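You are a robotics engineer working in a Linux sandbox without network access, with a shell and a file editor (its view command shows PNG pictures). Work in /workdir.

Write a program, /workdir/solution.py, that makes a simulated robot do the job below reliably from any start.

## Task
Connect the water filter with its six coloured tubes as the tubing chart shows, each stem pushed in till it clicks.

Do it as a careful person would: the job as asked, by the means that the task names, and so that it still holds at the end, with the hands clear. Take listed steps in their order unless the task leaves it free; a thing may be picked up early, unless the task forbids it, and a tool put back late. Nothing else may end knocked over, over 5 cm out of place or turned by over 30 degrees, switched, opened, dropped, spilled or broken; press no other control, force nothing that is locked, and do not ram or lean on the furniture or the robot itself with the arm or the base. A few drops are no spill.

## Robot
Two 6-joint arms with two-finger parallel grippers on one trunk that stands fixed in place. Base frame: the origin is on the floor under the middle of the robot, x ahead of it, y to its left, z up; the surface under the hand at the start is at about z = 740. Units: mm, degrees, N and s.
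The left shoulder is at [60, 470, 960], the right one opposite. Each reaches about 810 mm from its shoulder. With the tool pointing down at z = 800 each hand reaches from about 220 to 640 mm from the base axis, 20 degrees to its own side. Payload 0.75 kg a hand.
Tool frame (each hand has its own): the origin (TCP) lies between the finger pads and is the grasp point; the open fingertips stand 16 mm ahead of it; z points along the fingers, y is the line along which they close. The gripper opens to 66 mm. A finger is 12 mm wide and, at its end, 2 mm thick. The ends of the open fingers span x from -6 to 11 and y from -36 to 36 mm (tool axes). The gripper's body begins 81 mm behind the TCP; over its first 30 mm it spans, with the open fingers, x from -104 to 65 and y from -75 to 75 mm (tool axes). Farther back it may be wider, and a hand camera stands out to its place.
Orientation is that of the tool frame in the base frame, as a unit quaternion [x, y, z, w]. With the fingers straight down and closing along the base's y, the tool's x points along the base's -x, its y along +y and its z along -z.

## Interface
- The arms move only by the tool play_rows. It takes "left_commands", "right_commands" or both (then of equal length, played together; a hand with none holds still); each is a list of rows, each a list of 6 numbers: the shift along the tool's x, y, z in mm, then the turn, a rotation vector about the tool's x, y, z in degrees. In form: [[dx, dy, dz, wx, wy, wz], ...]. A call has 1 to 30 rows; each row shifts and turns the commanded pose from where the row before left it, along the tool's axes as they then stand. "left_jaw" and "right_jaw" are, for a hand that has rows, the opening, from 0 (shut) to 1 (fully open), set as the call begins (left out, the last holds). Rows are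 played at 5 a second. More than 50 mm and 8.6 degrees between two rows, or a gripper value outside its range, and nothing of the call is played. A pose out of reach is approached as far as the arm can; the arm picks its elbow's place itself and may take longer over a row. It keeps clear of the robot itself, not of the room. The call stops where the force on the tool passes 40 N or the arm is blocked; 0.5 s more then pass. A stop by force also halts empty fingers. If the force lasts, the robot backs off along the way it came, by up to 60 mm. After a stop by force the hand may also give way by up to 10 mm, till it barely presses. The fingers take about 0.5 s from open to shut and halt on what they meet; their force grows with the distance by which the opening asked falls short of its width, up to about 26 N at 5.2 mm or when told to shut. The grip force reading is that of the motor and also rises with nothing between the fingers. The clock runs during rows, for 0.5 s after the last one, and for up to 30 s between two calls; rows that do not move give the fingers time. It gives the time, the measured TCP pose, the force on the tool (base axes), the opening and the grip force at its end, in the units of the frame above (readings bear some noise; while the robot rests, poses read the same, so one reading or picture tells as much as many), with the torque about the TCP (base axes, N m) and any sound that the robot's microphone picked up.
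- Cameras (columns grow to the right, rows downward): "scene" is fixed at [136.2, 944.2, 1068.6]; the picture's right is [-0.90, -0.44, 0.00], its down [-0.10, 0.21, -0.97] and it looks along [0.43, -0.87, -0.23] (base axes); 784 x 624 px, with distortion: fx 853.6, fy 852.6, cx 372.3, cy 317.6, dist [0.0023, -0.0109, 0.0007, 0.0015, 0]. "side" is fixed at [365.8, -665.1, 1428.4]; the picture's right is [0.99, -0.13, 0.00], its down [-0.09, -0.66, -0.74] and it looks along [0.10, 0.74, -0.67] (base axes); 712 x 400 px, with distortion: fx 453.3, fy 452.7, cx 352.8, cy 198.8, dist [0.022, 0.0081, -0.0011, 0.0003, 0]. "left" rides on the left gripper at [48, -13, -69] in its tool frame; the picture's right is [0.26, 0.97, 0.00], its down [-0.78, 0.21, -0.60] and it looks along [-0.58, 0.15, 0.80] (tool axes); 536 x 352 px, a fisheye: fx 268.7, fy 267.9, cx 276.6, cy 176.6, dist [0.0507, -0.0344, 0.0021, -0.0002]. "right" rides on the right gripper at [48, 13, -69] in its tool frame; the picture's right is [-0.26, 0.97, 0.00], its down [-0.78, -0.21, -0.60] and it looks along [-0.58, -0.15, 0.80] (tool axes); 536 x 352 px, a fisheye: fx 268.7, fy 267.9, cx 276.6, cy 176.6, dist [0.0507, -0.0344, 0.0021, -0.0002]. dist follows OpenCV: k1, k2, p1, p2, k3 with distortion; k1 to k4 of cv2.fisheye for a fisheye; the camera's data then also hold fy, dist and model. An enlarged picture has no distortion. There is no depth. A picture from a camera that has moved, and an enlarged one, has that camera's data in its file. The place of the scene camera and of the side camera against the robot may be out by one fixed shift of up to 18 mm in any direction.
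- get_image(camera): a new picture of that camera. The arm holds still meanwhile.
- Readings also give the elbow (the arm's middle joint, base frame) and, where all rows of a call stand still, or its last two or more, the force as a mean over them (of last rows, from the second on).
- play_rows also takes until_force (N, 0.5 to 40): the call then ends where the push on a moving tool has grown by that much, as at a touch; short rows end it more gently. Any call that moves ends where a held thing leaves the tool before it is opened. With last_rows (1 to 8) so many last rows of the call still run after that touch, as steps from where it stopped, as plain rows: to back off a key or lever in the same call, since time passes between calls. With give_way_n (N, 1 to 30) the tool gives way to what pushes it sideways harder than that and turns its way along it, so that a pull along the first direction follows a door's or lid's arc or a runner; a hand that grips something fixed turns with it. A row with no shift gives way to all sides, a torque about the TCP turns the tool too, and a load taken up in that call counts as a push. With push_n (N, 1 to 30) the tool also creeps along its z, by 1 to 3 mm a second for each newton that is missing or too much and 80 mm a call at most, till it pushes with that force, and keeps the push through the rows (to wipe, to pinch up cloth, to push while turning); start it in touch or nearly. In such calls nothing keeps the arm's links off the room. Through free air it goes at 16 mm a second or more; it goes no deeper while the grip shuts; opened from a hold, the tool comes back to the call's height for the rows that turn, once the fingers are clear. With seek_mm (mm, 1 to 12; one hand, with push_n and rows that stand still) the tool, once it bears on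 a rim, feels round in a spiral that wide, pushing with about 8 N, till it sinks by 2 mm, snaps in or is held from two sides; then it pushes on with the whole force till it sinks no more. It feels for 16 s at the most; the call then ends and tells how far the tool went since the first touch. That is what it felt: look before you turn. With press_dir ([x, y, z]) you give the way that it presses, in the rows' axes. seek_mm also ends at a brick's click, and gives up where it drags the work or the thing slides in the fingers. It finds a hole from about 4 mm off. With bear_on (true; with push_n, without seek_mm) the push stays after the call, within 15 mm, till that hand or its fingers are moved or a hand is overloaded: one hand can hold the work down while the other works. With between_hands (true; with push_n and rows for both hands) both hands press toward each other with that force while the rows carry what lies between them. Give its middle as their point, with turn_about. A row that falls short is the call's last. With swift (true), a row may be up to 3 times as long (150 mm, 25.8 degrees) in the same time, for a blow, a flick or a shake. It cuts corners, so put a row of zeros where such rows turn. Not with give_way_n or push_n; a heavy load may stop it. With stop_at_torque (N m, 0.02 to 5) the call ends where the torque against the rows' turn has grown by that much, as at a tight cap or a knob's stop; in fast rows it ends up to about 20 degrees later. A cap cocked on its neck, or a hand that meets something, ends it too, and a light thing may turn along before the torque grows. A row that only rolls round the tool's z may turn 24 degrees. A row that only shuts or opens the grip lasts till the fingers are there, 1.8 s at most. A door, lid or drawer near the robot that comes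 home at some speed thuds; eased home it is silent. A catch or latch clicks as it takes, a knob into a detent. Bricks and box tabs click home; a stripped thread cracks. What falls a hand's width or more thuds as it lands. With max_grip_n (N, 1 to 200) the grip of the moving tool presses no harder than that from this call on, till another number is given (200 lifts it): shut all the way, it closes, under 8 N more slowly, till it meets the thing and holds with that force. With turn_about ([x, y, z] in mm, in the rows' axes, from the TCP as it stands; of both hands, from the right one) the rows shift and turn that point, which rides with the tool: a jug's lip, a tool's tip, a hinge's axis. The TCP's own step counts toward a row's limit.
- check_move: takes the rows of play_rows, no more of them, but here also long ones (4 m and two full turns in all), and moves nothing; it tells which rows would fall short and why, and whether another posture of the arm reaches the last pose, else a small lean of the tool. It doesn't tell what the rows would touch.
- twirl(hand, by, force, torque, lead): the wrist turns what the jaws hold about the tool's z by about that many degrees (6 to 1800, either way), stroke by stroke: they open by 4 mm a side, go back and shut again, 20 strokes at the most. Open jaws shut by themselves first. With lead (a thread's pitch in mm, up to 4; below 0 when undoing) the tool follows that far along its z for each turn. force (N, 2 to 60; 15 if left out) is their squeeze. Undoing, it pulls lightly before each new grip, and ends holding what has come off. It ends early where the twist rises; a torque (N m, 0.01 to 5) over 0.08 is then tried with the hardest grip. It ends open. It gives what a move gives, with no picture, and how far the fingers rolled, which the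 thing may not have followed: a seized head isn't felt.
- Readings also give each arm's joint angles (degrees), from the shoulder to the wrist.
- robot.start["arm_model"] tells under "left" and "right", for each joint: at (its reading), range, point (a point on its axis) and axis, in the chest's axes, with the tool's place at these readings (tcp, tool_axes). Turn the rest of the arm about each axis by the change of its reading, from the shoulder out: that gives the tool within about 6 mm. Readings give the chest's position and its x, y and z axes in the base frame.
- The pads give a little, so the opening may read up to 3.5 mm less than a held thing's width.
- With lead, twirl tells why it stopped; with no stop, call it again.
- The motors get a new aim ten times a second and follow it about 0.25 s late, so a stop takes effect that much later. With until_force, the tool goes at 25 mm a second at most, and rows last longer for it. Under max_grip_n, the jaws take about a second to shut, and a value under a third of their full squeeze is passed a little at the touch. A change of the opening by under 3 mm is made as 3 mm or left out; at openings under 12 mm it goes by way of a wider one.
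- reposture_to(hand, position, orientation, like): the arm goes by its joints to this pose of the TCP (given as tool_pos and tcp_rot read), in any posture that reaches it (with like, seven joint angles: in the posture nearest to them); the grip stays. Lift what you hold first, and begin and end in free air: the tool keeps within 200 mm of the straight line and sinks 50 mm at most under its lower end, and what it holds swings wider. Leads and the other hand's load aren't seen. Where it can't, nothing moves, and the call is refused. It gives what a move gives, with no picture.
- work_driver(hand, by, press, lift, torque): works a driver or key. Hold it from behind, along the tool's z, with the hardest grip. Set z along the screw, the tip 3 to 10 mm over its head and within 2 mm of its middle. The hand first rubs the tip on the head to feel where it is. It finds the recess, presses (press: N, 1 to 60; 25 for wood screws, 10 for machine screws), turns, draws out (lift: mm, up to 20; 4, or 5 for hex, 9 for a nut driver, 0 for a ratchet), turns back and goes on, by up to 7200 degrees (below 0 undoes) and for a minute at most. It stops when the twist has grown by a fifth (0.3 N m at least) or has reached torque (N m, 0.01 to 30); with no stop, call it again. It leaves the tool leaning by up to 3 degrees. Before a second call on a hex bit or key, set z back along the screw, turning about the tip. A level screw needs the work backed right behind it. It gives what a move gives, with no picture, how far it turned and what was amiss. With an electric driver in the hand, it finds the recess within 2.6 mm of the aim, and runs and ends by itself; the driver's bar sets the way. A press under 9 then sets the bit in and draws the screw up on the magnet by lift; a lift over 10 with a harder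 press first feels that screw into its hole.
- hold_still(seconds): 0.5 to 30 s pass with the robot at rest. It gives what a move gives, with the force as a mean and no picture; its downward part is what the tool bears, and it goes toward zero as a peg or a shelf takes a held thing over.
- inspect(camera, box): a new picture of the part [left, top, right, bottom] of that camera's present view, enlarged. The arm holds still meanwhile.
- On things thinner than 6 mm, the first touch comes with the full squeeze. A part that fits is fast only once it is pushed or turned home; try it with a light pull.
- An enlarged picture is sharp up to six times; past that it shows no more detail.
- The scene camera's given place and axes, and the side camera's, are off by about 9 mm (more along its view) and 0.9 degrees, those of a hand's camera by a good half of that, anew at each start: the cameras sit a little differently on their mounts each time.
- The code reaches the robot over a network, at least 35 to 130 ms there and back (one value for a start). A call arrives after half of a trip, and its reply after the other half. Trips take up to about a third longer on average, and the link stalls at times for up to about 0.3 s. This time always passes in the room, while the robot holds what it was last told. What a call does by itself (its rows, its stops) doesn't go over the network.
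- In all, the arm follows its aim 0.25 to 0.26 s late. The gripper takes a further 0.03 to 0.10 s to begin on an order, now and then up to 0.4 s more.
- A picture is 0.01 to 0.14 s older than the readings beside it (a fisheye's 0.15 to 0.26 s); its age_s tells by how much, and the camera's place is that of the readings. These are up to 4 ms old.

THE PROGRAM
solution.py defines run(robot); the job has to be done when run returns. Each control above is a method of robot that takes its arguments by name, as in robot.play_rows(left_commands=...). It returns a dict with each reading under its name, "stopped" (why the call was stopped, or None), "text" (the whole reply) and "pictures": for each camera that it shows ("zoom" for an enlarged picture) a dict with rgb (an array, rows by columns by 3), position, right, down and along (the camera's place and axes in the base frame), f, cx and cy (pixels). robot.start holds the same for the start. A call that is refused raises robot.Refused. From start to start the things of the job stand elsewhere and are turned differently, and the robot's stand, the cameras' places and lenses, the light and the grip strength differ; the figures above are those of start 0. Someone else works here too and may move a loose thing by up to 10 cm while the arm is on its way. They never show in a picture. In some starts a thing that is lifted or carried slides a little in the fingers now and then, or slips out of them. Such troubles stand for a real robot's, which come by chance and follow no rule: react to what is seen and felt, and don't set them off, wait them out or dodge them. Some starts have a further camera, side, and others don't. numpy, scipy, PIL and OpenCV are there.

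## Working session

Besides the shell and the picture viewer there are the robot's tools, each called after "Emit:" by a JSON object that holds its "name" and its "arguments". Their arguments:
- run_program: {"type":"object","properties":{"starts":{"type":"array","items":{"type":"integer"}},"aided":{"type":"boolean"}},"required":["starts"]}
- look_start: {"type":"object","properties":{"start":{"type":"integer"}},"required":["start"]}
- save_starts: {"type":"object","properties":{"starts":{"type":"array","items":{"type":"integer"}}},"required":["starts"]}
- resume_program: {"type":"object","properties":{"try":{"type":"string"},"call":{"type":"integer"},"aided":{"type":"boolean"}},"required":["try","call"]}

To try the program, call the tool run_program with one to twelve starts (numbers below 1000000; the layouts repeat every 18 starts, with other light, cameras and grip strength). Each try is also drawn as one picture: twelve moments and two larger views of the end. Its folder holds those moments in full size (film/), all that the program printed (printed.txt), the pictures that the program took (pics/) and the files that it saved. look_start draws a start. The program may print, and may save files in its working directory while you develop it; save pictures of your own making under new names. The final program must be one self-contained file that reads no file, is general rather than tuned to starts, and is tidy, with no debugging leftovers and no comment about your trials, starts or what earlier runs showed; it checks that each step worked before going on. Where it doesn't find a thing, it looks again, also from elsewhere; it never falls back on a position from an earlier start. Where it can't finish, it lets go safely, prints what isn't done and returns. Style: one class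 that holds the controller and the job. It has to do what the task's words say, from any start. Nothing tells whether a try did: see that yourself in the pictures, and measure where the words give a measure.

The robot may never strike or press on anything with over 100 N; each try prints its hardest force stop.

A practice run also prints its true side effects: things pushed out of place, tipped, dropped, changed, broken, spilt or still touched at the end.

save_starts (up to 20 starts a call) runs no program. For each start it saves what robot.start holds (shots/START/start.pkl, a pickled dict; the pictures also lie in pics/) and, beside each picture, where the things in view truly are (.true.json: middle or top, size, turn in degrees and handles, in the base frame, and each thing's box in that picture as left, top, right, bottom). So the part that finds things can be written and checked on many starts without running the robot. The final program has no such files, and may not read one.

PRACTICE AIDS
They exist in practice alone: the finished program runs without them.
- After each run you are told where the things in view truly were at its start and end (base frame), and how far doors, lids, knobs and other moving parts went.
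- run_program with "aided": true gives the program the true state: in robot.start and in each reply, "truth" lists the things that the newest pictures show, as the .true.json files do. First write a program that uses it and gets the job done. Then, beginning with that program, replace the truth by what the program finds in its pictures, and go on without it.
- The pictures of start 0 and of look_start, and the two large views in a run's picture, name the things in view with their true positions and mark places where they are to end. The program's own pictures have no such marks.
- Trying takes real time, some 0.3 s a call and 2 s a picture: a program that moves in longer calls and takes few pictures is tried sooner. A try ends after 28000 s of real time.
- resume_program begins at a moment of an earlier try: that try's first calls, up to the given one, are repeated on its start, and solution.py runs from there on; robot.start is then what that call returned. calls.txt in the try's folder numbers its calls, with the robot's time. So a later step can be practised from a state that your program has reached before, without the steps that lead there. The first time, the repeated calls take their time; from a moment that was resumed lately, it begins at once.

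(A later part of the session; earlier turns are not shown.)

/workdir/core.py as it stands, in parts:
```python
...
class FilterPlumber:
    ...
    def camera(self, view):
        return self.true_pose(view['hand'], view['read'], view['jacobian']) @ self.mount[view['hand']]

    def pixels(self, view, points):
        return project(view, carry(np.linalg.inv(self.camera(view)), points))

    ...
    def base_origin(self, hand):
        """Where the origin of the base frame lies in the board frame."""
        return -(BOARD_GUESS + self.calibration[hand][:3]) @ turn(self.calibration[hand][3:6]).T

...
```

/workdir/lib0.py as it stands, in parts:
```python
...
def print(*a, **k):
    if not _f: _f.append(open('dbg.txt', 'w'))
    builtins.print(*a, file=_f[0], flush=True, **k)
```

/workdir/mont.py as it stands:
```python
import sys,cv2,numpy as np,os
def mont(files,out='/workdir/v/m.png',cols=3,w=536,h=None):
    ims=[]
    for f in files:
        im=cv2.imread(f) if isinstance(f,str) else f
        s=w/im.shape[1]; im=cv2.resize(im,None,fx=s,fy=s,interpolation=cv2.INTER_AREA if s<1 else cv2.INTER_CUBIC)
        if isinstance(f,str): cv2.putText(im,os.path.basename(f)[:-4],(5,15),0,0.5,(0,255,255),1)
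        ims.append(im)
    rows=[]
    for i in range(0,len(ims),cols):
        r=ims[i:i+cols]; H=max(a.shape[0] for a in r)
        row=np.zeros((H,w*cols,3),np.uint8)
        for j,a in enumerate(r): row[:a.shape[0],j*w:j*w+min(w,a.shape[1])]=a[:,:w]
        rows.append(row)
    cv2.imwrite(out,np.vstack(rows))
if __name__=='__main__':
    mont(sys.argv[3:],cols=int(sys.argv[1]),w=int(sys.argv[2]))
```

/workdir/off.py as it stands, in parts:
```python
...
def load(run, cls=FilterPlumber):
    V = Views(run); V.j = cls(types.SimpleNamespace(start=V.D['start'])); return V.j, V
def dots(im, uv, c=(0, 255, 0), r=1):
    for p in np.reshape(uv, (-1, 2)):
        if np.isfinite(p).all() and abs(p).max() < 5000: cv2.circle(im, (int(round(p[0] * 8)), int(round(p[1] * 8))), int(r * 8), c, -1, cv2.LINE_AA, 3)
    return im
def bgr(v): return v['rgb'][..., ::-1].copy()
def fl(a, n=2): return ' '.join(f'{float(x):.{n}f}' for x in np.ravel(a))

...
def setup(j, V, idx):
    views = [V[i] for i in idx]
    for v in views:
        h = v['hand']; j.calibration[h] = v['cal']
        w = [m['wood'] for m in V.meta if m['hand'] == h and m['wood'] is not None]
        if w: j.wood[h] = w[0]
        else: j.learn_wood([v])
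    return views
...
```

Emit:
{"name": "run_program", "arguments": {"starts": [18,19,20,21,22,23,24,25,26]}}

```text
start 18: the program ran to its end; ended at 80 s after 74 calls; force stops 0; side effects: none; picture: runs/027_start18/film.png
truly, at the start (base frame, mm): red tube middle [316.0, 342.0, 746.0]; red stem plug middle [403.0, 299.0, 748.0], turned -134.0 degrees; red stem plug middle [390.0, 277.0, 748.0], turned -114.0 degrees; white tube middle [353.0, 393.0, 744.0]; white stem plug middle [423.0, 472.0, 747.0], turned -61.0 degrees; white stem plug middle [457.0, 405.0, 747.0], turned -64.0 degrees; green tube middle [376.0, 125.0, 744.0]; green stem plug middle [475.0, 93.0, 747.0], turned -127.0 degrees; green stem plug middle [434.0, 39.0, 747.0], turned -127.0 degrees; blue tube middle [318.0, 249.0, 744.0]; blue stem plug middle [436.0, 248.0, 747.0], turned -107.0 degrees; blue stem plug middle [416.0, 183.0, 747.0], turned -107.0 degrees; black tube middle [372.0, -50.0, 744.0]; black stem plug middle [467.0, -10.0, 747.0], turned -86.0 degrees; black stem plug middle [472.0, -78.0, 747.0], turned -86.0 degrees; yellow tube middle [370.0, -295.0, 752.0]
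truly, at the end (base frame, mm): red tube middle [316.0, 342.0, 746.0]; red stem plug middle [403.0, 299.0, 748.0], turned -134.0 degrees; red stem plug middle [390.0, 277.0, 748.0], turned -114.0 degrees; white tube middle [353.0, 393.0, 744.0]; white stem plug middle [423.0, 472.0, 747.0], turned -61.0 degrees; white stem plug middle [457.0, 405.0, 747.0], turned -64.0 degrees; green tube middle [376.0, 125.0, 744.0]; green stem plug middle [475.0, 93.0, 747.0], turned -127.0 degrees; green stem plug middle [434.0, 39.0, 747.0], turned -127.0 degrees; blue tube middle [318.0, 249.0, 744.0]; blue stem plug middle [436.0, 248.0, 747.0], turned -107.0 degrees; blue stem plug middle [416.0, 183.0, 747.0], turned -107.0 degrees; black tube middle [372.0, -50.0, 744.0]; black stem plug middle [467.0, -10.0, 747.0], turned -86.0 degrees; black stem plug middle [472.0, -78.0, 747.0], turned -86.0 degrees; yellow tube middle [370.0, -295.0, 752.0]
seated 0 steps 2

start 19: the program ran to its end; ended at 82 s after 74 calls; force stops 0; side effects: none; picture: runs/027_start19/film.png
truly, at the start (base frame, mm): red tube middle [429.0, 263.0, 744.0]; red stem plug middle [529.0, 289.0, 747.0], turned -94.0 degrees; red stem plug middle [524.0, 221.0, 747.0], turned -94.0 degrees; white tube middle [420.0, 362.0, 744.0]; white stem plug middle [513.0, 408.0, 747.0], turned -84.0 degrees; white stem plug middle [521.0, 340.0, 747.0], turned -83.0 degrees; green tube middle [396.0, 56.0, 744.0]; green stem plug middle [499.0, 45.0, 747.0], turned -116.0 degrees; green stem plug middle [469.0, -19.0, 747.0], turned -117.0 degrees; blue tube middle [386.0, 85.0, 748.0]; blue stem plug middle [447.0, 184.0, 747.0], turned -50.0 degrees; blue stem plug middle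 [487.0, 145.0, 748.0], turned -43.0 degrees; black tube middle [328.0, -101.0, 744.0]; black stem plug middle [432.0, -109.0, 747.0], turned -113.0 degrees; black stem plug middle [405.0, -171.0, 747.0], turned -113.0 degrees; yellow tube middle [416.0, -357.0, 752.0]
truly, at the end (base frame, mm): red tube middle [429.0, 263.0, 744.0]; red stem plug middle [529.0, 289.0, 747.0], turned -94.0 degrees; red stem plug middle [524.0, 221.0, 747.0], turned -94.0 degrees; white tube middle [420.0, 362.0, 744.0]; white stem plug middle [513.0, 408.0, 747.0], turned -84.0 degrees; white stem plug middle [521.0, 340.0, 747.0], turned -83.0 degrees; green tube middle [396.0, 56.0, 744.0]; green stem plug middle [499.0, 45.0, 747.0], turned -116.0 degrees; green stem plug middle [469.0, -19.0, 747.0], turned -117.0 degrees; blue tube middle [386.0, 85.0, 748.0]; blue stem plug middle [447.0, 184.0, 747.0], turned -50.0 degrees; blue stem plug middle [487.0, 145.0, 748.0], turned -43.0 degrees; black tube middle [328.0, -101.0, 744.0]; black stem plug middle [432.0, -109.0, 747.0], turned -113.0 degrees; black stem plug middle [405.0, -171.0, 747.0], turned -113.0 degrees; yellow tube middle [416.0, -357.0, 752.0]
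seated 0 steps 2

start 20: the program ran to its end; ended at 82 s after 74 calls; force stops 0; side effects: none; picture: runs/027_start20/film.png
truly, at the start (base frame, mm): red tube middle [347.0, 108.0, 744.0]; red stem plug middle [406.0, 190.0, 747.0], turned -54.0 degrees; red stem plug middle [433.0, 156.0, 747.0], turned -43.0 degrees; white tube middle [267.0, 308.0, 744.0]; white stem plug middle [371.0, 302.0, 747.0], turned -113.0 degrees; white stem plug middle [344.0, 239.0, 747.0], turned -113.0 degrees; green tube middle [323.0, -217.0, 746.0]; green stem plug middle [412.0, -164.0, 748.0], turned -78.0 degrees; green stem plug middle [427.0, -229.0, 748.0], turned -78.0 degrees; blue tube middle [328.0, -51.0, 746.0]; blue stem plug middle [410.0, 15.0, 752.0], turned 143.0 degrees; blue stem plug middle [429.0, -2.0, 750.0], turned 105.0 degrees; black tube middle [387.0, -162.0, 744.0]; black stem plug middle [484.0, -124.0, 747.0], turned -88.0 degrees; black stem plug middle [486.0, -192.0, 747.0], turned -88.0 degrees; yellow tube middle [372.0, -436.0, 752.0]
truly, at the end (base frame, mm): red tube middle [347.0, 108.0, 744.0]; red stem plug middle [406.0, 190.0, 747.0], turned -54.0 degrees; red stem plug middle [433.0, 156.0, 747.0], turned -43.0 degrees; white tube middle [267.0, 308.0, 744.0]; white stem plug middle [371.0, 302.0, 747.0], turned -113.0 degrees; white stem plug middle [344.0, 239.0, 747.0], turned -113.0 degrees; green tube middle [323.0, -217.0, 746.0]; green stem plug middle [412.0, -164.0, 748.0], turned -78.0 degrees; green stem plug middle [427.0, -229.0, 748.0], turned -78.0 degrees; blue tube middle [328.0, -51.0, 746.0]; blue stem plug middle [410.0, 15.0, 752.0], turned 143.0 degrees; blue stem plug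 middle [429.0, -2.0, 750.0], turned 105.0 degrees; black tube middle [387.0, -162.0, 744.0]; black stem plug middle [484.0, -124.0, 747.0], turned -88.0 degrees; black stem plug middle [486.0, -192.0, 747.0], turned -88.0 degrees; yellow tube middle [372.0, -436.0, 752.0]
seated 0 steps 2

start 21: the program ran to its end; ended at 81 s after 74 calls; force stops 0; side effects: none; picture: runs/027_start21/film.png
truly, at the start (base frame, mm): red tube middle [404.0, 309.0, 754.0]; red stem plug middle [503.0, 295.0, 747.0], turned -115.0 degrees; red stem plug middle [475.0, 234.0, 747.0], turned -115.0 degrees; white tube middle [339.0, 310.0, 744.0]; white stem plug middle [412.0, 384.0, 747.0], turned -64.0 degrees; white stem plug middle [442.0, 323.0, 747.0], turned -64.0 degrees; green tube middle [393.0, 19.0, 744.0]; green stem plug middle [496.0, 23.0, 747.0], turned -107.0 degrees; green stem plug middle [478.0, -38.0, 747.0], turned -105.0 degrees; blue tube middle [342.0, 117.0, 746.0]; blue stem plug middle [425.0, 186.0, 750.0], turned 141.0 degrees; blue stem plug middle [447.0, 151.0, 747.0], turned 100.0 degrees; black tube middle [355.0, -134.0, 744.0]; black stem plug middle [458.0, -120.0, 747.0], turned -101.0 degrees; black stem plug middle [445.0, -187.0, 747.0], turned -101.0 degrees; yellow tube middle [435.0, -349.0, 752.0]
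truly, at the end (base frame, mm): red tube middle [404.0, 309.0, 754.0]; red stem plug middle [503.0, 295.0, 747.0], turned -115.0 degrees; red stem plug middle [475.0, 234.0, 747.0], turned -115.0 degrees; white tube middle [339.0, 310.0, 744.0]; white stem plug middle [412.0, 384.0, 747.0], turned -64.0 degrees; white stem plug middle [442.0, 323.0, 747.0], turned -64.0 degrees; green tube middle [393.0, 19.0, 744.0]; green stem plug middle [496.0, 23.0, 747.0], turned -107.0 degrees; green stem plug middle [478.0, -38.0, 747.0], turned -105.0 degrees; blue tube middle [342.0, 117.0, 746.0]; blue stem plug middle [425.0, 186.0, 750.0], turned 141.0 degrees; blue stem plug middle [447.0, 151.0, 747.0], turned 100.0 degrees; black tube middle [355.0, -134.0, 744.0]; black stem plug middle [458.0, -120.0, 747.0], turned -101.0 degrees; black stem plug middle [445.0, -187.0, 747.0], turned -101.0 degrees; yellow tube middle [435.0, -349.0, 752.0]
seated 0 steps 2

start 22: the program ran to its end; ended at 81 s after 74 calls; force stops 0; side effects: none; picture: runs/027_start22/film.png
truly, at the start (base frame, mm): red tube middle [369.0, 299.0, 744.0]; red stem plug middle [474.0, 284.0, 747.0], turned -122.0 degrees; red stem plug middle [438.0, 226.0, 747.0], turned -122.0 degrees; white tube middle [304.0, 388.0, 744.0]; white stem plug middle [405.0, 413.0, 747.0], turned -96.0 degrees; white stem plug middle [398.0, 345.0, 747.0], turned -96.0 degrees; green tube middle [374.0, 55.0, 744.0]; green stem plug middle [478.0, 40.0, 747.0], turned -119.0 degrees; green stem plug middle [445.0, -19.0, 747.0], turned -119.0 degrees; blue tube middle [277.0, 139.0, 744.0]; blue stem plug middle [389.0, 176.0, 747.0], turned -89.0 degrees; blue stem plug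 middle [391.0, 108.0, 747.0], turned -89.0 degrees; black tube middle [334.0, -210.0, 744.0]; black stem plug middle [404.0, -134.0, 747.0], turned -62.0 degrees; black stem plug middle [436.0, -194.0, 747.0], turned -62.0 degrees; yellow tube middle [381.0, -329.0, 752.0]
truly, at the end (base frame, mm): red tube middle [369.0, 299.0, 744.0]; red stem plug middle [474.0, 284.0, 747.0], turned -122.0 degrees; red stem plug middle [438.0, 226.0, 747.0], turned -122.0 degrees; white tube middle [304.0, 388.0, 744.0]; white stem plug middle [405.0, 413.0, 747.0], turned -96.0 degrees; white stem plug middle [398.0, 345.0, 747.0], turned -96.0 degrees; green tube middle [374.0, 55.0, 744.0]; green stem plug middle [478.0, 40.0, 747.0], turned -119.0 degrees; green stem plug middle [445.0, -19.0, 747.0], turned -119.0 degrees; blue tube middle [277.0, 139.0, 744.0]; blue stem plug middle [389.0, 176.0, 747.0], turned -89.0 degrees; blue stem plug middle [391.0, 108.0, 747.0], turned -89.0 degrees; black tube middle [334.0, -210.0, 744.0]; black stem plug middle [404.0, -134.0, 747.0], turned -62.0 degrees; black stem plug middle [436.0, -194.0, 747.0], turned -62.0 degrees; yellow tube middle [381.0, -329.0, 752.0]
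seated 0 steps 2

start 23: the program ran to its end; ended at 86 s after 74 calls; force stops 0; side effects: none; picture: runs/027_start23/film.png
truly, at the start (base frame, mm): red tube middle [331.0, 371.0, 744.0]; red stem plug middle [431.0, 345.0, 747.0], turned -124.0 degrees; red stem plug middle [393.0, 288.0, 747.0], turned -124.0 degrees; white tube middle [248.0, 399.0, 745.0]; white stem plug middle [352.0, 435.0, 747.0], turned -89.0 degrees; white stem plug middle [339.0, 345.0, 748.0], turned -100.0 degrees; green tube middle [421.0, 85.0, 744.0]; green stem plug middle [524.0, 98.0, 747.0], turned -102.0 degrees; green stem plug middle [511.0, 31.0, 747.0], turned -102.0 degrees; blue tube middle [379.0, 123.0, 746.0]; blue stem plug middle [462.0, 203.0, 748.0], turned -60.0 degrees; blue stem plug middle [474.0, 179.0, 748.0], turned -45.0 degrees; black tube middle [314.0, 4.0, 744.0]; black stem plug middle [413.0, 20.0, 747.0], turned -100.0 degrees; black stem plug middle [410.0, -28.0, 747.0], turned -91.0 degrees; yellow tube middle [439.0, -278.0, 752.0]
truly, at the end (base frame, mm): red tube middle [331.0, 371.0, 744.0]; red stem plug middle [431.0, 345.0, 747.0], turned -124.0 degrees; red stem plug middle [393.0, 288.0, 747.0], turned -124.0 degrees; white tube middle [248.0, 399.0, 745.0]; white stem plug middle [352.0, 435.0, 747.0], turned -89.0 degrees; white stem plug middle [339.0, 345.0, 748.0], turned -100.0 degrees; green tube middle [421.0, 85.0, 744.0]; green stem plug middle [524.0, 98.0, 747.0], turned -102.0 degrees; green stem plug middle [511.0, 31.0, 747.0], turned -102.0 degrees; blue tube middle [379.0, 123.0, 746.0]; blue stem plug middle [462.0, 203.0, 748.0], turned -60.0 degrees; blue stem plug middle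 [474.0, 179.0, 748.0], turned -45.0 degrees; black tube middle [314.0, 4.0, 744.0]; black stem plug middle [413.0, 20.0, 747.0], turned -100.0 degrees; black stem plug middle [410.0, -28.0, 747.0], turned -91.0 degrees; yellow tube middle [439.0, -278.0, 752.0]
seated 0 steps 2

start 24: the program ran to its end; ended at 92 s after 82 calls; force stops 0; side effects: none; picture: runs/027_start24/film.png
truly, at the start (base frame, mm): red tube middle [305.0, 160.0, 744.0]; red stem plug middle [398.0, 205.0, 747.0], turned -84.0 degrees; red stem plug middle [406.0, 137.0, 747.0], turned -84.0 degrees; white tube middle [273.0, 341.0, 744.0]; white stem plug middle [357.0, 402.0, 747.0], turned -74.0 degrees; white stem plug middle [376.0, 337.0, 747.0], turned -73.0 degrees; green tube middle [362.0, -37.0, 747.0]; green stem plug middle [467.0, -45.0, 748.0], turned -114.0 degrees; green stem plug middle [435.0, -113.0, 748.0], turned -118.0 degrees; blue tube middle [392.0, 13.0, 744.0]; blue stem plug middle [459.0, 120.0, 747.0], turned -49.0 degrees; blue stem plug middle [517.0, 22.0, 747.0], turned -69.0 degrees; black tube middle [394.0, -191.0, 744.0]; black stem plug middle [477.0, -129.0, 747.0], turned -72.0 degrees; black stem plug middle [498.0, -194.0, 747.0], turned -72.0 degrees; yellow tube middle [422.0, -344.0, 752.0]
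truly, at the end (base frame, mm): red tube middle [305.0, 160.0, 744.0]; red stem plug middle [398.0, 205.0, 747.0], turned -84.0 degrees; red stem plug middle [406.0, 137.0, 747.0], turned -84.0 degrees; white tube middle [273.0, 341.0, 744.0]; white stem plug middle [357.0, 402.0, 747.0], turned -74.0 degrees; white stem plug middle [376.0, 337.0, 747.0], turned -73.0 degrees; green tube middle [362.0, -37.0, 747.0]; green stem plug middle [467.0, -45.0, 748.0], turned -114.0 degrees; green stem plug middle [435.0, -113.0, 748.0], turned -118.0 degrees; blue tube middle [392.0, 13.0, 744.0]; blue stem plug middle [459.0, 120.0, 747.0], turned -49.0 degrees; blue stem plug middle [517.0, 22.0, 747.0], turned -69.0 degrees; black tube middle [394.0, -191.0, 744.0]; black stem plug middle [477.0, -129.0, 747.0], turned -72.0 degrees; black stem plug middle [498.0, -194.0, 747.0], turned -72.0 degrees; yellow tube middle [422.0, -344.0, 752.0]
seated 0 steps 2

start 25: the program ran to its end; ended at 86 s after 74 calls; force stops 0; side effects: none; picture: runs/027_start25/film.png
truly, at the start (base frame, mm): red tube middle [395.0, 296.0, 748.0]; red stem plug middle [495.0, 290.0, 747.0], turned -113.0 degrees; red stem plug middle [481.0, 245.0, 748.0], turned -102.0 degrees; white tube middle [313.0, 371.0, 745.0]; white stem plug middle [415.0, 422.0, 747.0], turned -83.0 degrees; white stem plug middle [401.0, 299.0, 749.0], turned -110.0 degrees; green tube middle [362.0, 53.0, 744.0]; green stem plug middle [464.0, 78.0, 747.0], turned -96.0 degrees; green stem plug middle [456.0, 10.0, 747.0], turned -95.0 degrees; blue tube middle [403.0, 268.0, 744.0]; blue stem plug middle [523.0, 245.0, 747.0], turned -116.0 degrees; blue stem plug middle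 [482.0, 184.0, 747.0], turned -118.0 degrees; black tube middle [269.0, 7.0, 746.0]; black stem plug middle [352.0, 74.0, 748.0], turned -72.0 degrees; black stem plug middle [376.0, -21.0, 747.0], turned -86.0 degrees; yellow tube middle [428.0, -276.0, 752.0]
truly, at the end (base frame, mm): red tube middle [395.0, 296.0, 748.0]; red stem plug middle [495.0, 290.0, 747.0], turned -113.0 degrees; red stem plug middle [481.0, 245.0, 748.0], turned -102.0 degrees; white tube middle [313.0, 371.0, 745.0]; white stem plug middle [415.0, 422.0, 747.0], turned -83.0 degrees; white stem plug middle [401.0, 299.0, 749.0], turned -110.0 degrees; green tube middle [362.0, 53.0, 744.0]; green stem plug middle [464.0, 78.0, 747.0], turned -96.0 degrees; green stem plug middle [456.0, 10.0, 747.0], turned -95.0 degrees; blue tube middle [403.0, 268.0, 744.0]; blue stem plug middle [523.0, 245.0, 747.0], turned -116.0 degrees; blue stem plug middle [482.0, 184.0, 747.0], turned -118.0 degrees; black tube middle [269.0, 7.0, 746.0]; black stem plug middle [352.0, 74.0, 748.0], turned -72.0 degrees; black stem plug middle [376.0, -21.0, 747.0], turned -86.0 degrees; yellow tube middle [428.0, -276.0, 752.0]
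seated 0 steps 2

start 26: the program ran to its end; ended at 89 s after 74 calls; force stops 0; side effects: none; picture: runs/027_start26/film.png
truly, at the start (base frame, mm): red tube middle [369.0, 202.0, 744.0]; red stem plug middle [464.0, 243.0, 747.0], turned -86.0 degrees; red stem plug middle [469.0, 175.0, 747.0], turned -86.0 degrees; white tube middle [283.0, 335.0, 744.0]; white stem plug middle [386.0, 351.0, 747.0], turned -100.0 degrees; white stem plug middle [374.0, 284.0, 747.0], turned -100.0 degrees; green tube middle [288.0, -37.0, 744.0]; green stem plug middle [392.0, -48.0, 747.0], turned -115.0 degrees; green stem plug middle [362.0, -109.0, 747.0], turned -115.0 degrees; blue tube middle [339.0, -12.0, 747.0]; blue stem plug middle [433.0, 48.0, 747.0], turned -65.0 degrees; blue stem plug middle [462.0, -14.0, 747.0], turned -66.0 degrees; black tube middle [324.0, -179.0, 744.0]; black stem plug middle [425.0, -156.0, 747.0], turned -96.0 degrees; black stem plug middle [417.0, -224.0, 747.0], turned -96.0 degrees; yellow tube middle [376.0, -393.0, 752.0]
truly, at the end (base frame, mm): red tube middle [369.0, 202.0, 744.0]; red stem plug middle [464.0, 243.0, 747.0], turned -86.0 degrees; red stem plug middle [469.0, 175.0, 747.0], turned -86.0 degrees; white tube middle [283.0, 335.0, 744.0]; white stem plug middle [386.0, 351.0, 747.0], turned -100.0 degrees; white stem plug middle [374.0, 284.0, 747.0], turned -100.0 degrees; green tube middle [288.0, -37.0, 744.0]; green stem plug middle [392.0, -48.0, 747.0], turned -115.0 degrees; green stem plug middle [362.0, -109.0, 747.0], turned -115.0 degrees; blue tube middle [339.0, -12.0, 747.0]; blue stem plug middle [433.0, 48.0, 747.0], turned -65.0 degrees; blue stem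 plug middle [462.0, -14.0, 747.0], turned -66.0 degrees; black tube middle [324.0, -179.0, 744.0]; black stem plug middle [425.0, -156.0, 747.0], turned -96.0 degrees; black stem plug middle [417.0, -224.0, 747.0], turned -96.0 degrees; yellow tube middle [376.0, -393.0, 752.0]
seated 0 steps 2
```

Emit:
{"name": "run_program", "arguments": {"starts": [27,28,29,30,31,32,33,34,35], "aided": true}}

```text
start 27: the program ran to its end; ended at 84 s after 74 calls; force stops 0; side effects: none; picture: runs/028_start27/film.png
truly, at the start (base frame, mm): red tube middle [348.0, 308.0, 744.0]; red stem plug middle [450.0, 327.0, 747.0], turned -98.0 degrees; red stem plug middle [440.0, 260.0, 747.0], turned -98.0 degrees; white tube middle [356.0, 470.0, 744.0]; white stem plug middle [458.0, 490.0, 747.0], turned -98.0 degrees; white stem plug middle [448.0, 423.0, 747.0], turned -98.0 degrees; green tube middle [321.0, 49.0, 746.0]; green stem plug middle [419.0, 33.0, 748.0], turned -118.0 degrees; green stem plug middle [405.0, -2.0, 748.0], turned -103.0 degrees; blue tube middle [358.0, 91.0, 744.0]; blue stem plug middle [427.0, 186.0, 747.0], turned -53.0 degrees; blue stem plug middle [473.0, 129.0, 747.0], turned -56.0 degrees; black tube middle [265.0, -34.0, 744.0]; black stem plug middle [369.0, -39.0, 747.0], turned -113.0 degrees; black stem plug middle [343.0, -102.0, 747.0], turned -113.0 degrees; yellow tube middle [386.0, -290.0, 752.0]
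truly, at the end (base frame, mm): red tube middle [348.0, 308.0, 744.0]; red stem plug middle [450.0, 327.0, 747.0], turned -98.0 degrees; red stem plug middle [440.0, 260.0, 747.0], turned -98.0 degrees; white tube middle [356.0, 470.0, 744.0]; white stem plug middle [458.0, 490.0, 747.0], turned -98.0 degrees; white stem plug middle [448.0, 423.0, 747.0], turned -98.0 degrees; green tube middle [321.0, 49.0, 746.0]; green stem plug middle [419.0, 33.0, 748.0], turned -118.0 degrees; green stem plug middle [405.0, -2.0, 748.0], turned -103.0 degrees; blue tube middle [358.0, 91.0, 744.0]; blue stem plug middle [427.0, 186.0, 747.0], turned -53.0 degrees; blue stem plug middle [473.0, 129.0, 747.0], turned -56.0 degrees; black tube middle [265.0, -34.0, 744.0]; black stem plug middle [369.0, -39.0, 747.0], turned -113.0 degrees; black stem plug middle [343.0, -102.0, 747.0], turned -113.0 degrees; yellow tube middle [386.0, -290.0, 752.0]
seated 0 steps 2

start 28: the program ran to its end; ended at 84 s after 74 calls; force stops 0; side effects: none; picture: runs/028_start28/film.png
truly, at the start (base frame, mm): red tube middle [262.0, 223.0, 744.0]; red stem plug middle [361.0, 255.0, 747.0], turned -91.0 degrees; red stem plug middle [359.0, 187.0, 747.0], turned -91.0 degrees; white tube middle [307.0, 391.0, 744.0]; white stem plug middle [404.0, 427.0, 747.0], turned -89.0 degrees; white stem plug middle [406.0, 359.0, 747.0], turned -89.0 degrees; green tube middle [252.0, -12.0, 744.0]; green stem plug middle [338.0, 46.0, 747.0], turned -75.0 degrees; green stem plug middle [355.0, -19.0, 747.0], turned -75.0 degrees; blue tube middle [307.0, 33.0, 745.0]; blue stem plug middle [422.0, 65.0, 747.0], turned -91.0 degrees; blue stem plug middle [419.0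, -3.0, 747.0], turned -90.0 degrees; black tube middle [322.0, -202.0, 744.0]; black stem plug middle [403.0, -137.0, 747.0], turned -70.0 degrees; black stem plug middle [426.0, -201.0, 747.0], turned -70.0 degrees; yellow tube middle [320.0, -354.0, 752.0]
truly, at the end (base frame, mm): red tube middle [262.0, 223.0, 744.0]; red stem plug middle [361.0, 255.0, 747.0], turned -91.0 degrees; red stem plug middle [359.0, 187.0, 747.0], turned -91.0 degrees; white tube middle [307.0, 391.0, 744.0]; white stem plug middle [404.0, 427.0, 747.0], turned -89.0 degrees; white stem plug middle [406.0, 359.0, 747.0], turned -89.0 degrees; green tube middle [252.0, -12.0, 744.0]; green stem plug middle [338.0, 46.0, 747.0], turned -75.0 degrees; green stem plug middle [355.0, -19.0, 747.0], turned -75.0 degrees; blue tube middle [307.0, 33.0, 745.0]; blue stem plug middle [422.0, 65.0, 747.0], turned -91.0 degrees; blue stem plug middle [419.0, -3.0, 747.0], turned -90.0 degrees; black tube middle [322.0, -202.0, 744.0]; black stem plug middle [403.0, -137.0, 747.0], turned -70.0 degrees; black stem plug middle [426.0, -201.0, 747.0], turned -70.0 degrees; yellow tube middle [320.0, -354.0, 752.0]
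seated 0 steps 2

start 29: the program ran to its end; ended at 90 s after 74 calls; force stops 0; side effects: none; picture: runs/028_start29/film.png
truly, at the start (base frame, mm): red tube middle [428.0, 165.0, 748.0]; red stem plug middle [510.0, 224.0, 747.0], turned -72.0 degrees; red stem plug middle [531.0, 159.0, 747.0], turned -72.0 degrees; white tube middle [397.0, 319.0, 744.0]; white stem plug middle [489.0, 366.0, 747.0], turned -82.0 degrees; white stem plug middle [498.0, 299.0, 747.0], turned -82.0 degrees; green tube middle [370.0, 49.0, 744.0]; green stem plug middle [474.0, 48.0, 747.0], turned -110.0 degrees; green stem plug middle [452.0, -16.0, 747.0], turned -109.0 degrees; blue tube middle [318.0, 163.0, 744.0]; blue stem plug middle [436.0, 174.0, 747.0], turned -102.0 degrees; blue stem plug middle [422.0, 108.0, 747.0], turned -102.0 degrees; black tube middle [401.0, -200.0, 744.0]; black stem plug middle [487.0, -141.0, 747.0], turned -75.0 degrees; black stem plug middle [504.0, -207.0, 747.0], turned -75.0 degrees; yellow tube middle [428.0, -365.0, 752.0]
truly, at the end (base frame, mm): red tube middle [428.0, 165.0, 748.0]; red stem plug middle [510.0, 224.0, 747.0], turned -72.0 degrees; red stem plug middle [531.0, 159.0, 747.0], turned -72.0 degrees; white tube middle [397.0, 319.0, 744.0]; white stem plug middle [489.0, 366.0, 747.0], turned -82.0 degrees; white stem plug middle [498.0, 299.0, 747.0], turned -82.0 degrees; green tube middle [370.0, 49.0, 744.0]; green stem plug middle [474.0, 48.0, 747.0], turned -110.0 degrees; green stem plug middle [452.0, -16.0, 747.0], turned -109.0 degrees; blue tube middle [318.0, 163.0, 744.0]; blue stem plug middle [436.0, 174.0, 747.0], turned -102.0 degrees; blue stem plug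 middle [422.0, 108.0, 747.0], turned -102.0 degrees; black tube middle [401.0, -200.0, 744.0]; black stem plug middle [487.0, -141.0, 747.0], turned -75.0 degrees; black stem plug middle [504.0, -207.0, 747.0], turned -75.0 degrees; yellow tube middle [428.0, -365.0, 752.0]
seated 0 steps 2

start 30: the program ran to its end; ended at 84 s after 74 calls; force stops 0; side effects: none; picture: runs/028_start30/film.png
truly, at the start (base frame, mm): red tube middle [318.0, 402.0, 744.0]; red stem plug middle [421.0, 389.0, 747.0], turned -116.0 degrees; red stem plug middle [391.0, 328.0, 747.0], turned -116.0 degrees; white tube middle [390.0, 433.0, 748.0]; white stem plug middle [460.0, 499.0, 747.0], turned -57.0 degrees; white stem plug middle [498.0, 442.0, 747.0], turned -57.0 degrees; green tube middle [416.0, 75.0, 744.0]; green stem plug middle [512.0, 115.0, 747.0], turned -87.0 degrees; green stem plug middle [515.0, 47.0, 747.0], turned -87.0 degrees; blue tube middle [364.0, 257.0, 744.0]; blue stem plug middle [480.0, 283.0, 747.0], turned -94.0 degrees; blue stem plug middle [475.0, 215.0, 747.0], turned -94.0 degrees; black tube middle [372.0, -79.0, 744.0]; black stem plug middle [464.0, -30.0, 747.0], turned -81.0 degrees; black stem plug middle [474.0, -97.0, 747.0], turned -81.0 degrees; yellow tube middle [432.0, -227.0, 752.0]
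truly, at the end (base frame, mm): red tube middle [318.0, 402.0, 744.0]; red stem plug middle [421.0, 389.0, 747.0], turned -116.0 degrees; red stem plug middle [391.0, 328.0, 747.0], turned -116.0 degrees; white tube middle [390.0, 433.0, 748.0]; white stem plug middle [460.0, 499.0, 747.0], turned -57.0 degrees; white stem plug middle [498.0, 442.0, 747.0], turned -57.0 degrees; green tube middle [416.0, 75.0, 744.0]; green stem plug middle [512.0, 115.0, 747.0], turned -87.0 degrees; green stem plug middle [515.0, 47.0, 747.0], turned -87.0 degrees; blue tube middle [364.0, 257.0, 744.0]; blue stem plug middle [480.0, 283.0, 747.0], turned -94.0 degrees; blue stem plug middle [475.0, 215.0, 747.0], turned -94.0 degrees; black tube middle [372.0, -79.0, 744.0]; black stem plug middle [464.0, -30.0, 747.0], turned -81.0 degrees; black stem plug middle [474.0, -97.0, 747.0], turned -81.0 degrees; yellow tube middle [432.0, -227.0, 752.0]
seated 0 steps 2

start 31: the program ran to its end; ended at 87 s after 74 calls; force stops 0; side effects: none; picture: runs/028_start31/film.png
truly, at the start (base frame, mm): red tube middle [369.0, 337.0, 744.0]; red stem plug middle [460.0, 386.0, 747.0], turned -81.0 degrees; red stem plug middle [471.0, 319.0, 747.0], turned -81.0 degrees; white tube middle [304.0, 508.0, 744.0]; white stem plug middle [406.0, 531.0, 747.0], turned -96.0 degrees; white stem plug middle [398.0, 463.0, 747.0], turned -96.0 degrees; green tube middle [386.0, 115.0, 746.0]; green stem plug middle [486.0, 141.0, 747.0], turned -95.0 degrees; green stem plug middle [482.0, 75.0, 748.0], turned -94.0 degrees; blue tube middle [306.0, 166.0, 744.0]; blue stem plug middle [425.0, 201.0, 747.0], turned -89.0 degrees; blue stem plug middle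 [413.0, 111.0, 747.0], turned -100.0 degrees; black tube middle [301.0, 79.0, 748.0]; black stem plug middle [397.0, 56.0, 748.0], turned -122.0 degrees; black stem plug middle [382.0, 18.0, 748.0], turned -109.0 degrees; yellow tube middle [391.0, -234.0, 752.0]
truly, at the end (base frame, mm): red tube middle [369.0, 337.0, 744.0]; red stem plug middle [460.0, 386.0, 747.0], turned -81.0 degrees; red stem plug middle [471.0, 319.0, 747.0], turned -81.0 degrees; white tube middle [304.0, 508.0, 744.0]; white stem plug middle [406.0, 531.0, 747.0], turned -96.0 degrees; white stem plug middle [398.0, 463.0, 747.0], turned -96.0 degrees; green tube middle [386.0, 115.0, 746.0]; green stem plug middle [486.0, 141.0, 747.0], turned -95.0 degrees; green stem plug middle [482.0, 75.0, 748.0], turned -94.0 degrees; blue tube middle [306.0, 166.0, 744.0]; blue stem plug middle [425.0, 201.0, 747.0], turned -89.0 degrees; blue stem plug middle [413.0, 111.0, 747.0], turned -100.0 degrees; black tube middle [301.0, 79.0, 748.0]; black stem plug middle [397.0, 56.0, 748.0], turned -122.0 degrees; black stem plug middle [382.0, 18.0, 748.0], turned -109.0 degrees; yellow tube middle [391.0, -234.0, 752.0]
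seated 0 steps 2

start 32: the program ran to its end; ended at 84 s after 74 calls; force stops 0; side effects: none; picture: runs/028_start32/film.png
truly, at the start (base frame, mm): red tube middle [269.0, 142.0, 744.0]; red stem plug middle [360.0, 192.0, 747.0], turned -80.0 degrees; red stem plug middle [371.0, 125.0, 747.0], turned -80.0 degrees; white tube middle [393.0, 293.0, 744.0]; white stem plug middle [488.0, 333.0, 747.0], turned -87.0 degrees; white stem plug middle [492.0, 265.0, 747.0], turned -87.0 degrees; green tube middle [436.0, -56.0, 744.0]; green stem plug middle [533.0, -20.0, 747.0], turned -89.0 degrees; green stem plug middle [534.0, -88.0, 747.0], turned -89.0 degrees; blue tube middle [376.0, 213.0, 748.0]; blue stem plug middle [491.0, 189.0, 747.0], turned -120.0 degrees; blue stem plug middle [457.0, 130.0, 747.0], turned -120.0 degrees; black tube middle [429.0, -196.0, 744.0]; black stem plug middle [530.0, -171.0, 747.0], turned -95.0 degrees; black stem plug middle [523.0, -238.0, 747.0], turned -95.0 degrees; yellow tube middle [421.0, -337.0, 752.0]
truly, at the end (base frame, mm): red tube middle [269.0, 142.0, 744.0]; red stem plug middle [360.0, 192.0, 747.0], turned -80.0 degrees; red stem plug middle [371.0, 125.0, 747.0], turned -80.0 degrees; white tube middle [393.0, 293.0, 744.0]; white stem plug middle [488.0, 333.0, 747.0], turned -87.0 degrees; white stem plug middle [492.0, 265.0, 747.0], turned -87.0 degrees; green tube middle [436.0, -56.0, 744.0]; green stem plug middle [533.0, -20.0, 747.0], turned -89.0 degrees; green stem plug middle [534.0, -88.0, 747.0], turned -89.0 degrees; blue tube middle [376.0, 213.0, 748.0]; blue stem plug middle [491.0, 189.0, 747.0], turned -120.0 degrees; blue stem plug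 middle [457.0, 130.0, 747.0], turned -120.0 degrees; black tube middle [429.0, -196.0, 744.0]; black stem plug middle [530.0, -171.0, 747.0], turned -95.0 degrees; black stem plug middle [523.0, -238.0, 747.0], turned -95.0 degrees; yellow tube middle [421.0, -337.0, 752.0]
seated 0 steps 2

start 33: the program ran to its end; ended at 83 s after 74 calls; force stops 0; side effects: none; picture: runs/028_start33/film.png
truly, at the start (base frame, mm): red tube middle [424.0, 106.0, 744.0]; red stem plug middle [497.0, 174.0, 747.0], turned -60.0 degrees; red stem plug middle [531.0, 115.0, 747.0], turned -60.0 degrees; white tube middle [411.0, 264.0, 744.0]; white stem plug middle [477.0, 344.0, 747.0], turned -59.0 degrees; white stem plug middle [512.0, 286.0, 747.0], turned -59.0 degrees; green tube middle [328.0, -81.0, 744.0]; green stem plug middle [429.0, -79.0, 747.0], turned -109.0 degrees; green stem plug middle [413.0, -143.0, 747.0], turned -108.0 degrees; blue tube middle [286.0, 27.0, 746.0]; blue stem plug middle [392.0, 57.0, 750.0], turned 117.0 degrees; blue stem plug middle [394.0, 30.0, 751.0], turned 81.0 degrees; black tube middle [417.0, -296.0, 744.0]; black stem plug middle [495.0, -227.0, 747.0], turned -68.0 degrees; black stem plug middle [520.0, -290.0, 747.0], turned -68.0 degrees; yellow tube middle [430.0, -444.0, 752.0]
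truly, at the end (base frame, mm): red tube middle [424.0, 106.0, 744.0]; red stem plug middle [497.0, 174.0, 747.0], turned -60.0 degrees; red stem plug middle [531.0, 115.0, 747.0], turned -60.0 degrees; white tube middle [411.0, 264.0, 744.0]; white stem plug middle [477.0, 344.0, 747.0], turned -59.0 degrees; white stem plug middle [512.0, 286.0, 747.0], turned -59.0 degrees; green tube middle [328.0, -81.0, 744.0]; green stem plug middle [429.0, -79.0, 747.0], turned -109.0 degrees; green stem plug middle [413.0, -143.0, 747.0], turned -108.0 degrees; blue tube middle [286.0, 27.0, 746.0]; blue stem plug middle [392.0, 57.0, 750.0], turned 117.0 degrees; blue stem plug middle [394.0, 30.0, 751.0], turned 81.0 degrees; black tube middle [417.0, -296.0, 744.0]; black stem plug middle [495.0, -227.0, 747.0], turned -68.0 degrees; black stem plug middle [520.0, -290.0, 747.0], turned -68.0 degrees; yellow tube middle [430.0, -444.0, 752.0]
seated 0 steps 2

start 34: the program ran to its end; ended at 84 s after 74 calls; force stops 0; side effects: none; picture: runs/028_start34/film.png
truly, at the start (base frame, mm): red tube middle [388.0, 276.0, 744.0]; red stem plug middle [492.0, 276.0, 747.0], turned -109.0 degrees; red stem plug middle [469.0, 212.0, 747.0], turned -109.0 degrees; white tube middle [344.0, 382.0, 744.0]; white stem plug middle [440.0, 421.0, 747.0], turned -87.0 degrees; white stem plug middle [443.0, 353.0, 747.0], turned -87.0 degrees; green tube middle [354.0, -41.0, 746.0]; green stem plug middle [420.0, 33.0, 747.0], turned -62.0 degrees; green stem plug middle [449.0, -8.0, 753.0], turned -52.0 degrees; blue tube middle [386.0, 82.0, 744.0]; blue stem plug middle [488.0, 142.0, 747.0], turned -76.0 degrees; blue stem plug middle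 [504.0, 76.0, 747.0], turned -76.0 degrees; black tube middle [415.0, -49.0, 744.0]; black stem plug middle [518.0, -56.0, 747.0], turned -114.0 degrees; black stem plug middle [492.0, -119.0, 747.0], turned -113.0 degrees; yellow tube middle [418.0, -336.0, 752.0]
truly, at the end (base frame, mm): red tube middle [388.0, 276.0, 744.0]; red stem plug middle [492.0, 276.0, 747.0], turned -109.0 degrees; red stem plug middle [469.0, 212.0, 747.0], turned -109.0 degrees; white tube middle [344.0, 382.0, 744.0]; white stem plug middle [440.0, 421.0, 747.0], turned -87.0 degrees; white stem plug middle [443.0, 353.0, 747.0], turned -87.0 degrees; green tube middle [354.0, -41.0, 746.0]; green stem plug middle [420.0, 33.0, 747.0], turned -62.0 degrees; green stem plug middle [449.0, -8.0, 753.0], turned -52.0 degrees; blue tube middle [386.0, 82.0, 744.0]; blue stem plug middle [488.0, 142.0, 747.0], turned -76.0 degrees; blue stem plug middle [504.0, 76.0, 747.0], turned -76.0 degrees; black tube middle [415.0, -49.0, 744.0]; black stem plug middle [518.0, -56.0, 747.0], turned -114.0 degrees; black stem plug middle [492.0, -119.0, 747.0], turned -113.0 degrees; yellow tube middle [418.0, -336.0, 752.0]
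seated 0 steps 2

start 35: the program ran to its end; ended at 83 s after 74 calls; force stops 0; side effects: none; picture: runs/028_start35/film.png
truly, at the start (base frame, mm): red tube middle [287.0, 203.0, 744.0]; red stem plug middle [379.0, 250.0, 747.0], turned -82.0 degrees; red stem plug middle [389.0, 183.0, 747.0], turned -82.0 degrees; white tube middle [426.0, 415.0, 744.0]; white stem plug middle [527.0, 439.0, 747.0], turned -96.0 degrees; white stem plug middle [520.0, 371.0, 747.0], turned -96.0 degrees; green tube middle [380.0, -52.0, 748.0]; green stem plug middle [455.0, 17.0, 748.0], turned -66.0 degrees; green stem plug middle [481.0, -36.0, 748.0], turned -61.0 degrees; blue tube middle [347.0, 128.0, 744.0]; blue stem plug middle [467.0, 148.0, 747.0], turned -103.0 degrees; blue stem plug middle [451.0, 81.0, 747.0], turned -103.0 degrees; black tube middle [333.0, -123.0, 745.0]; black stem plug middle [433.0, -116.0, 749.0], turned -104.0 degrees; black stem plug middle [426.0, -161.0, 747.0], turned -94.0 degrees; yellow tube middle [435.0, -350.0, 752.0]
truly, at the end (base frame, mm): red tube middle [287.0, 203.0, 744.0]; red stem plug middle [379.0, 250.0, 747.0], turned -82.0 degrees; red stem plug middle [389.0, 183.0, 747.0], turned -82.0 degrees; white tube middle [426.0, 415.0, 744.0]; white stem plug middle [527.0, 439.0, 747.0], turned -96.0 degrees; white stem plug middle [520.0, 371.0, 747.0], turned -96.0 degrees; green tube middle [380.0, -52.0, 748.0]; green stem plug middle [455.0, 17.0, 748.0], turned -66.0 degrees; green stem plug middle [481.0, -36.0, 748.0], turned -61.0 degrees; blue tube middle [347.0, 128.0, 744.0]; blue stem plug middle [467.0, 148.0, 747.0], turned -103.0 degrees; blue stem plug middle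 [451.0, 81.0, 747.0], turned -103.0 degrees; black tube middle [333.0, -123.0, 745.0]; black stem plug middle [433.0, -116.0, 749.0], turned -104.0 degrees; black stem plug middle [426.0, -161.0, 747.0], turned -94.0 degrees; yellow tube middle [435.0, -350.0, 752.0]
seated 0 steps 2
```

```bash
cd /workdir; python3 - <<'E'
from off import *
ims=[]
for r in (18,20,22,23,25,28,31,32):
    j,V=load(glob.glob(f'runs/02[78]_start{r}')[0]); s=V.D['steps'][1]; views=setup(j,V,s['views']); print(r,len(views),fl(j.base_origin('left'),0),[fl(j.camera(v)[:3,3],0) for v in views])
    for v in (sorted(views,key=lambda v:-j.camera(v)[1,3])[k] for k in (0,4)):
        im=bgr(v)
        for x in range(-400,1,100): dots(im,j.pixels(v,np.array([[x,y,0.] for y in range(-800,250,10)])),(0,255,255),1.5)
        ims.append(im)
mont(ims,cols=6,w=260)
E
```

```text
18 7 -518 -421 -743 ['-239 -343 436', '-238 -280 443', '-239 -140 444', '-238 2 444', '-240 142 444', '-234 -539 447', '-232 -678 447']
20 7 -505 -272 -737 ['-235 -169 447', '-236 -147 459', '-234 -4 460', '-234 135 459', '-235 -400 445', '-235 -538 446', '-234 -679 446']
22 7 -523 -372 -736 ['-236 -239 458', '-234 -141 460', '-233 1 457', '-237 140 457', '-236 -474 433', '-232 -538 439', '-235 -679 435']
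23 7 -581 -419 -744 ['-228 -308 425', '-225 -243 439', '-227 -140 439', '-228 -2 439', '-225 139 436', '-238 -576 449', '-235 -675 452']
25 7 -586 -421 -739 ['-241 -304 445', '-240 -244 457', '-241 -143 458', '-242 -4 457', '-240 137 459', '-235 -578 447', '-232 -680 450']
28 7 -463 -372 -739 ['-234 -286 450', '-232 -147 453', '-234 -9 454', '-237 134 454', '-234 -439 441', '-233 -538 443', '-232 -679 447']
31 7 -523 -470 -740 ['-240 -351 441', '-238 -286 448', '-236 -146 447', '-237 -4 448', '-237 136 447', '-235 -578 442', '-232 -681 445']
32 7 -579 -370 -747 ['-233 -207 449', '-232 -145 455', '-237 -6 452', '-238 136 454', '-237 -514 445', '-237 -534 457', '-236 -678 459']
```

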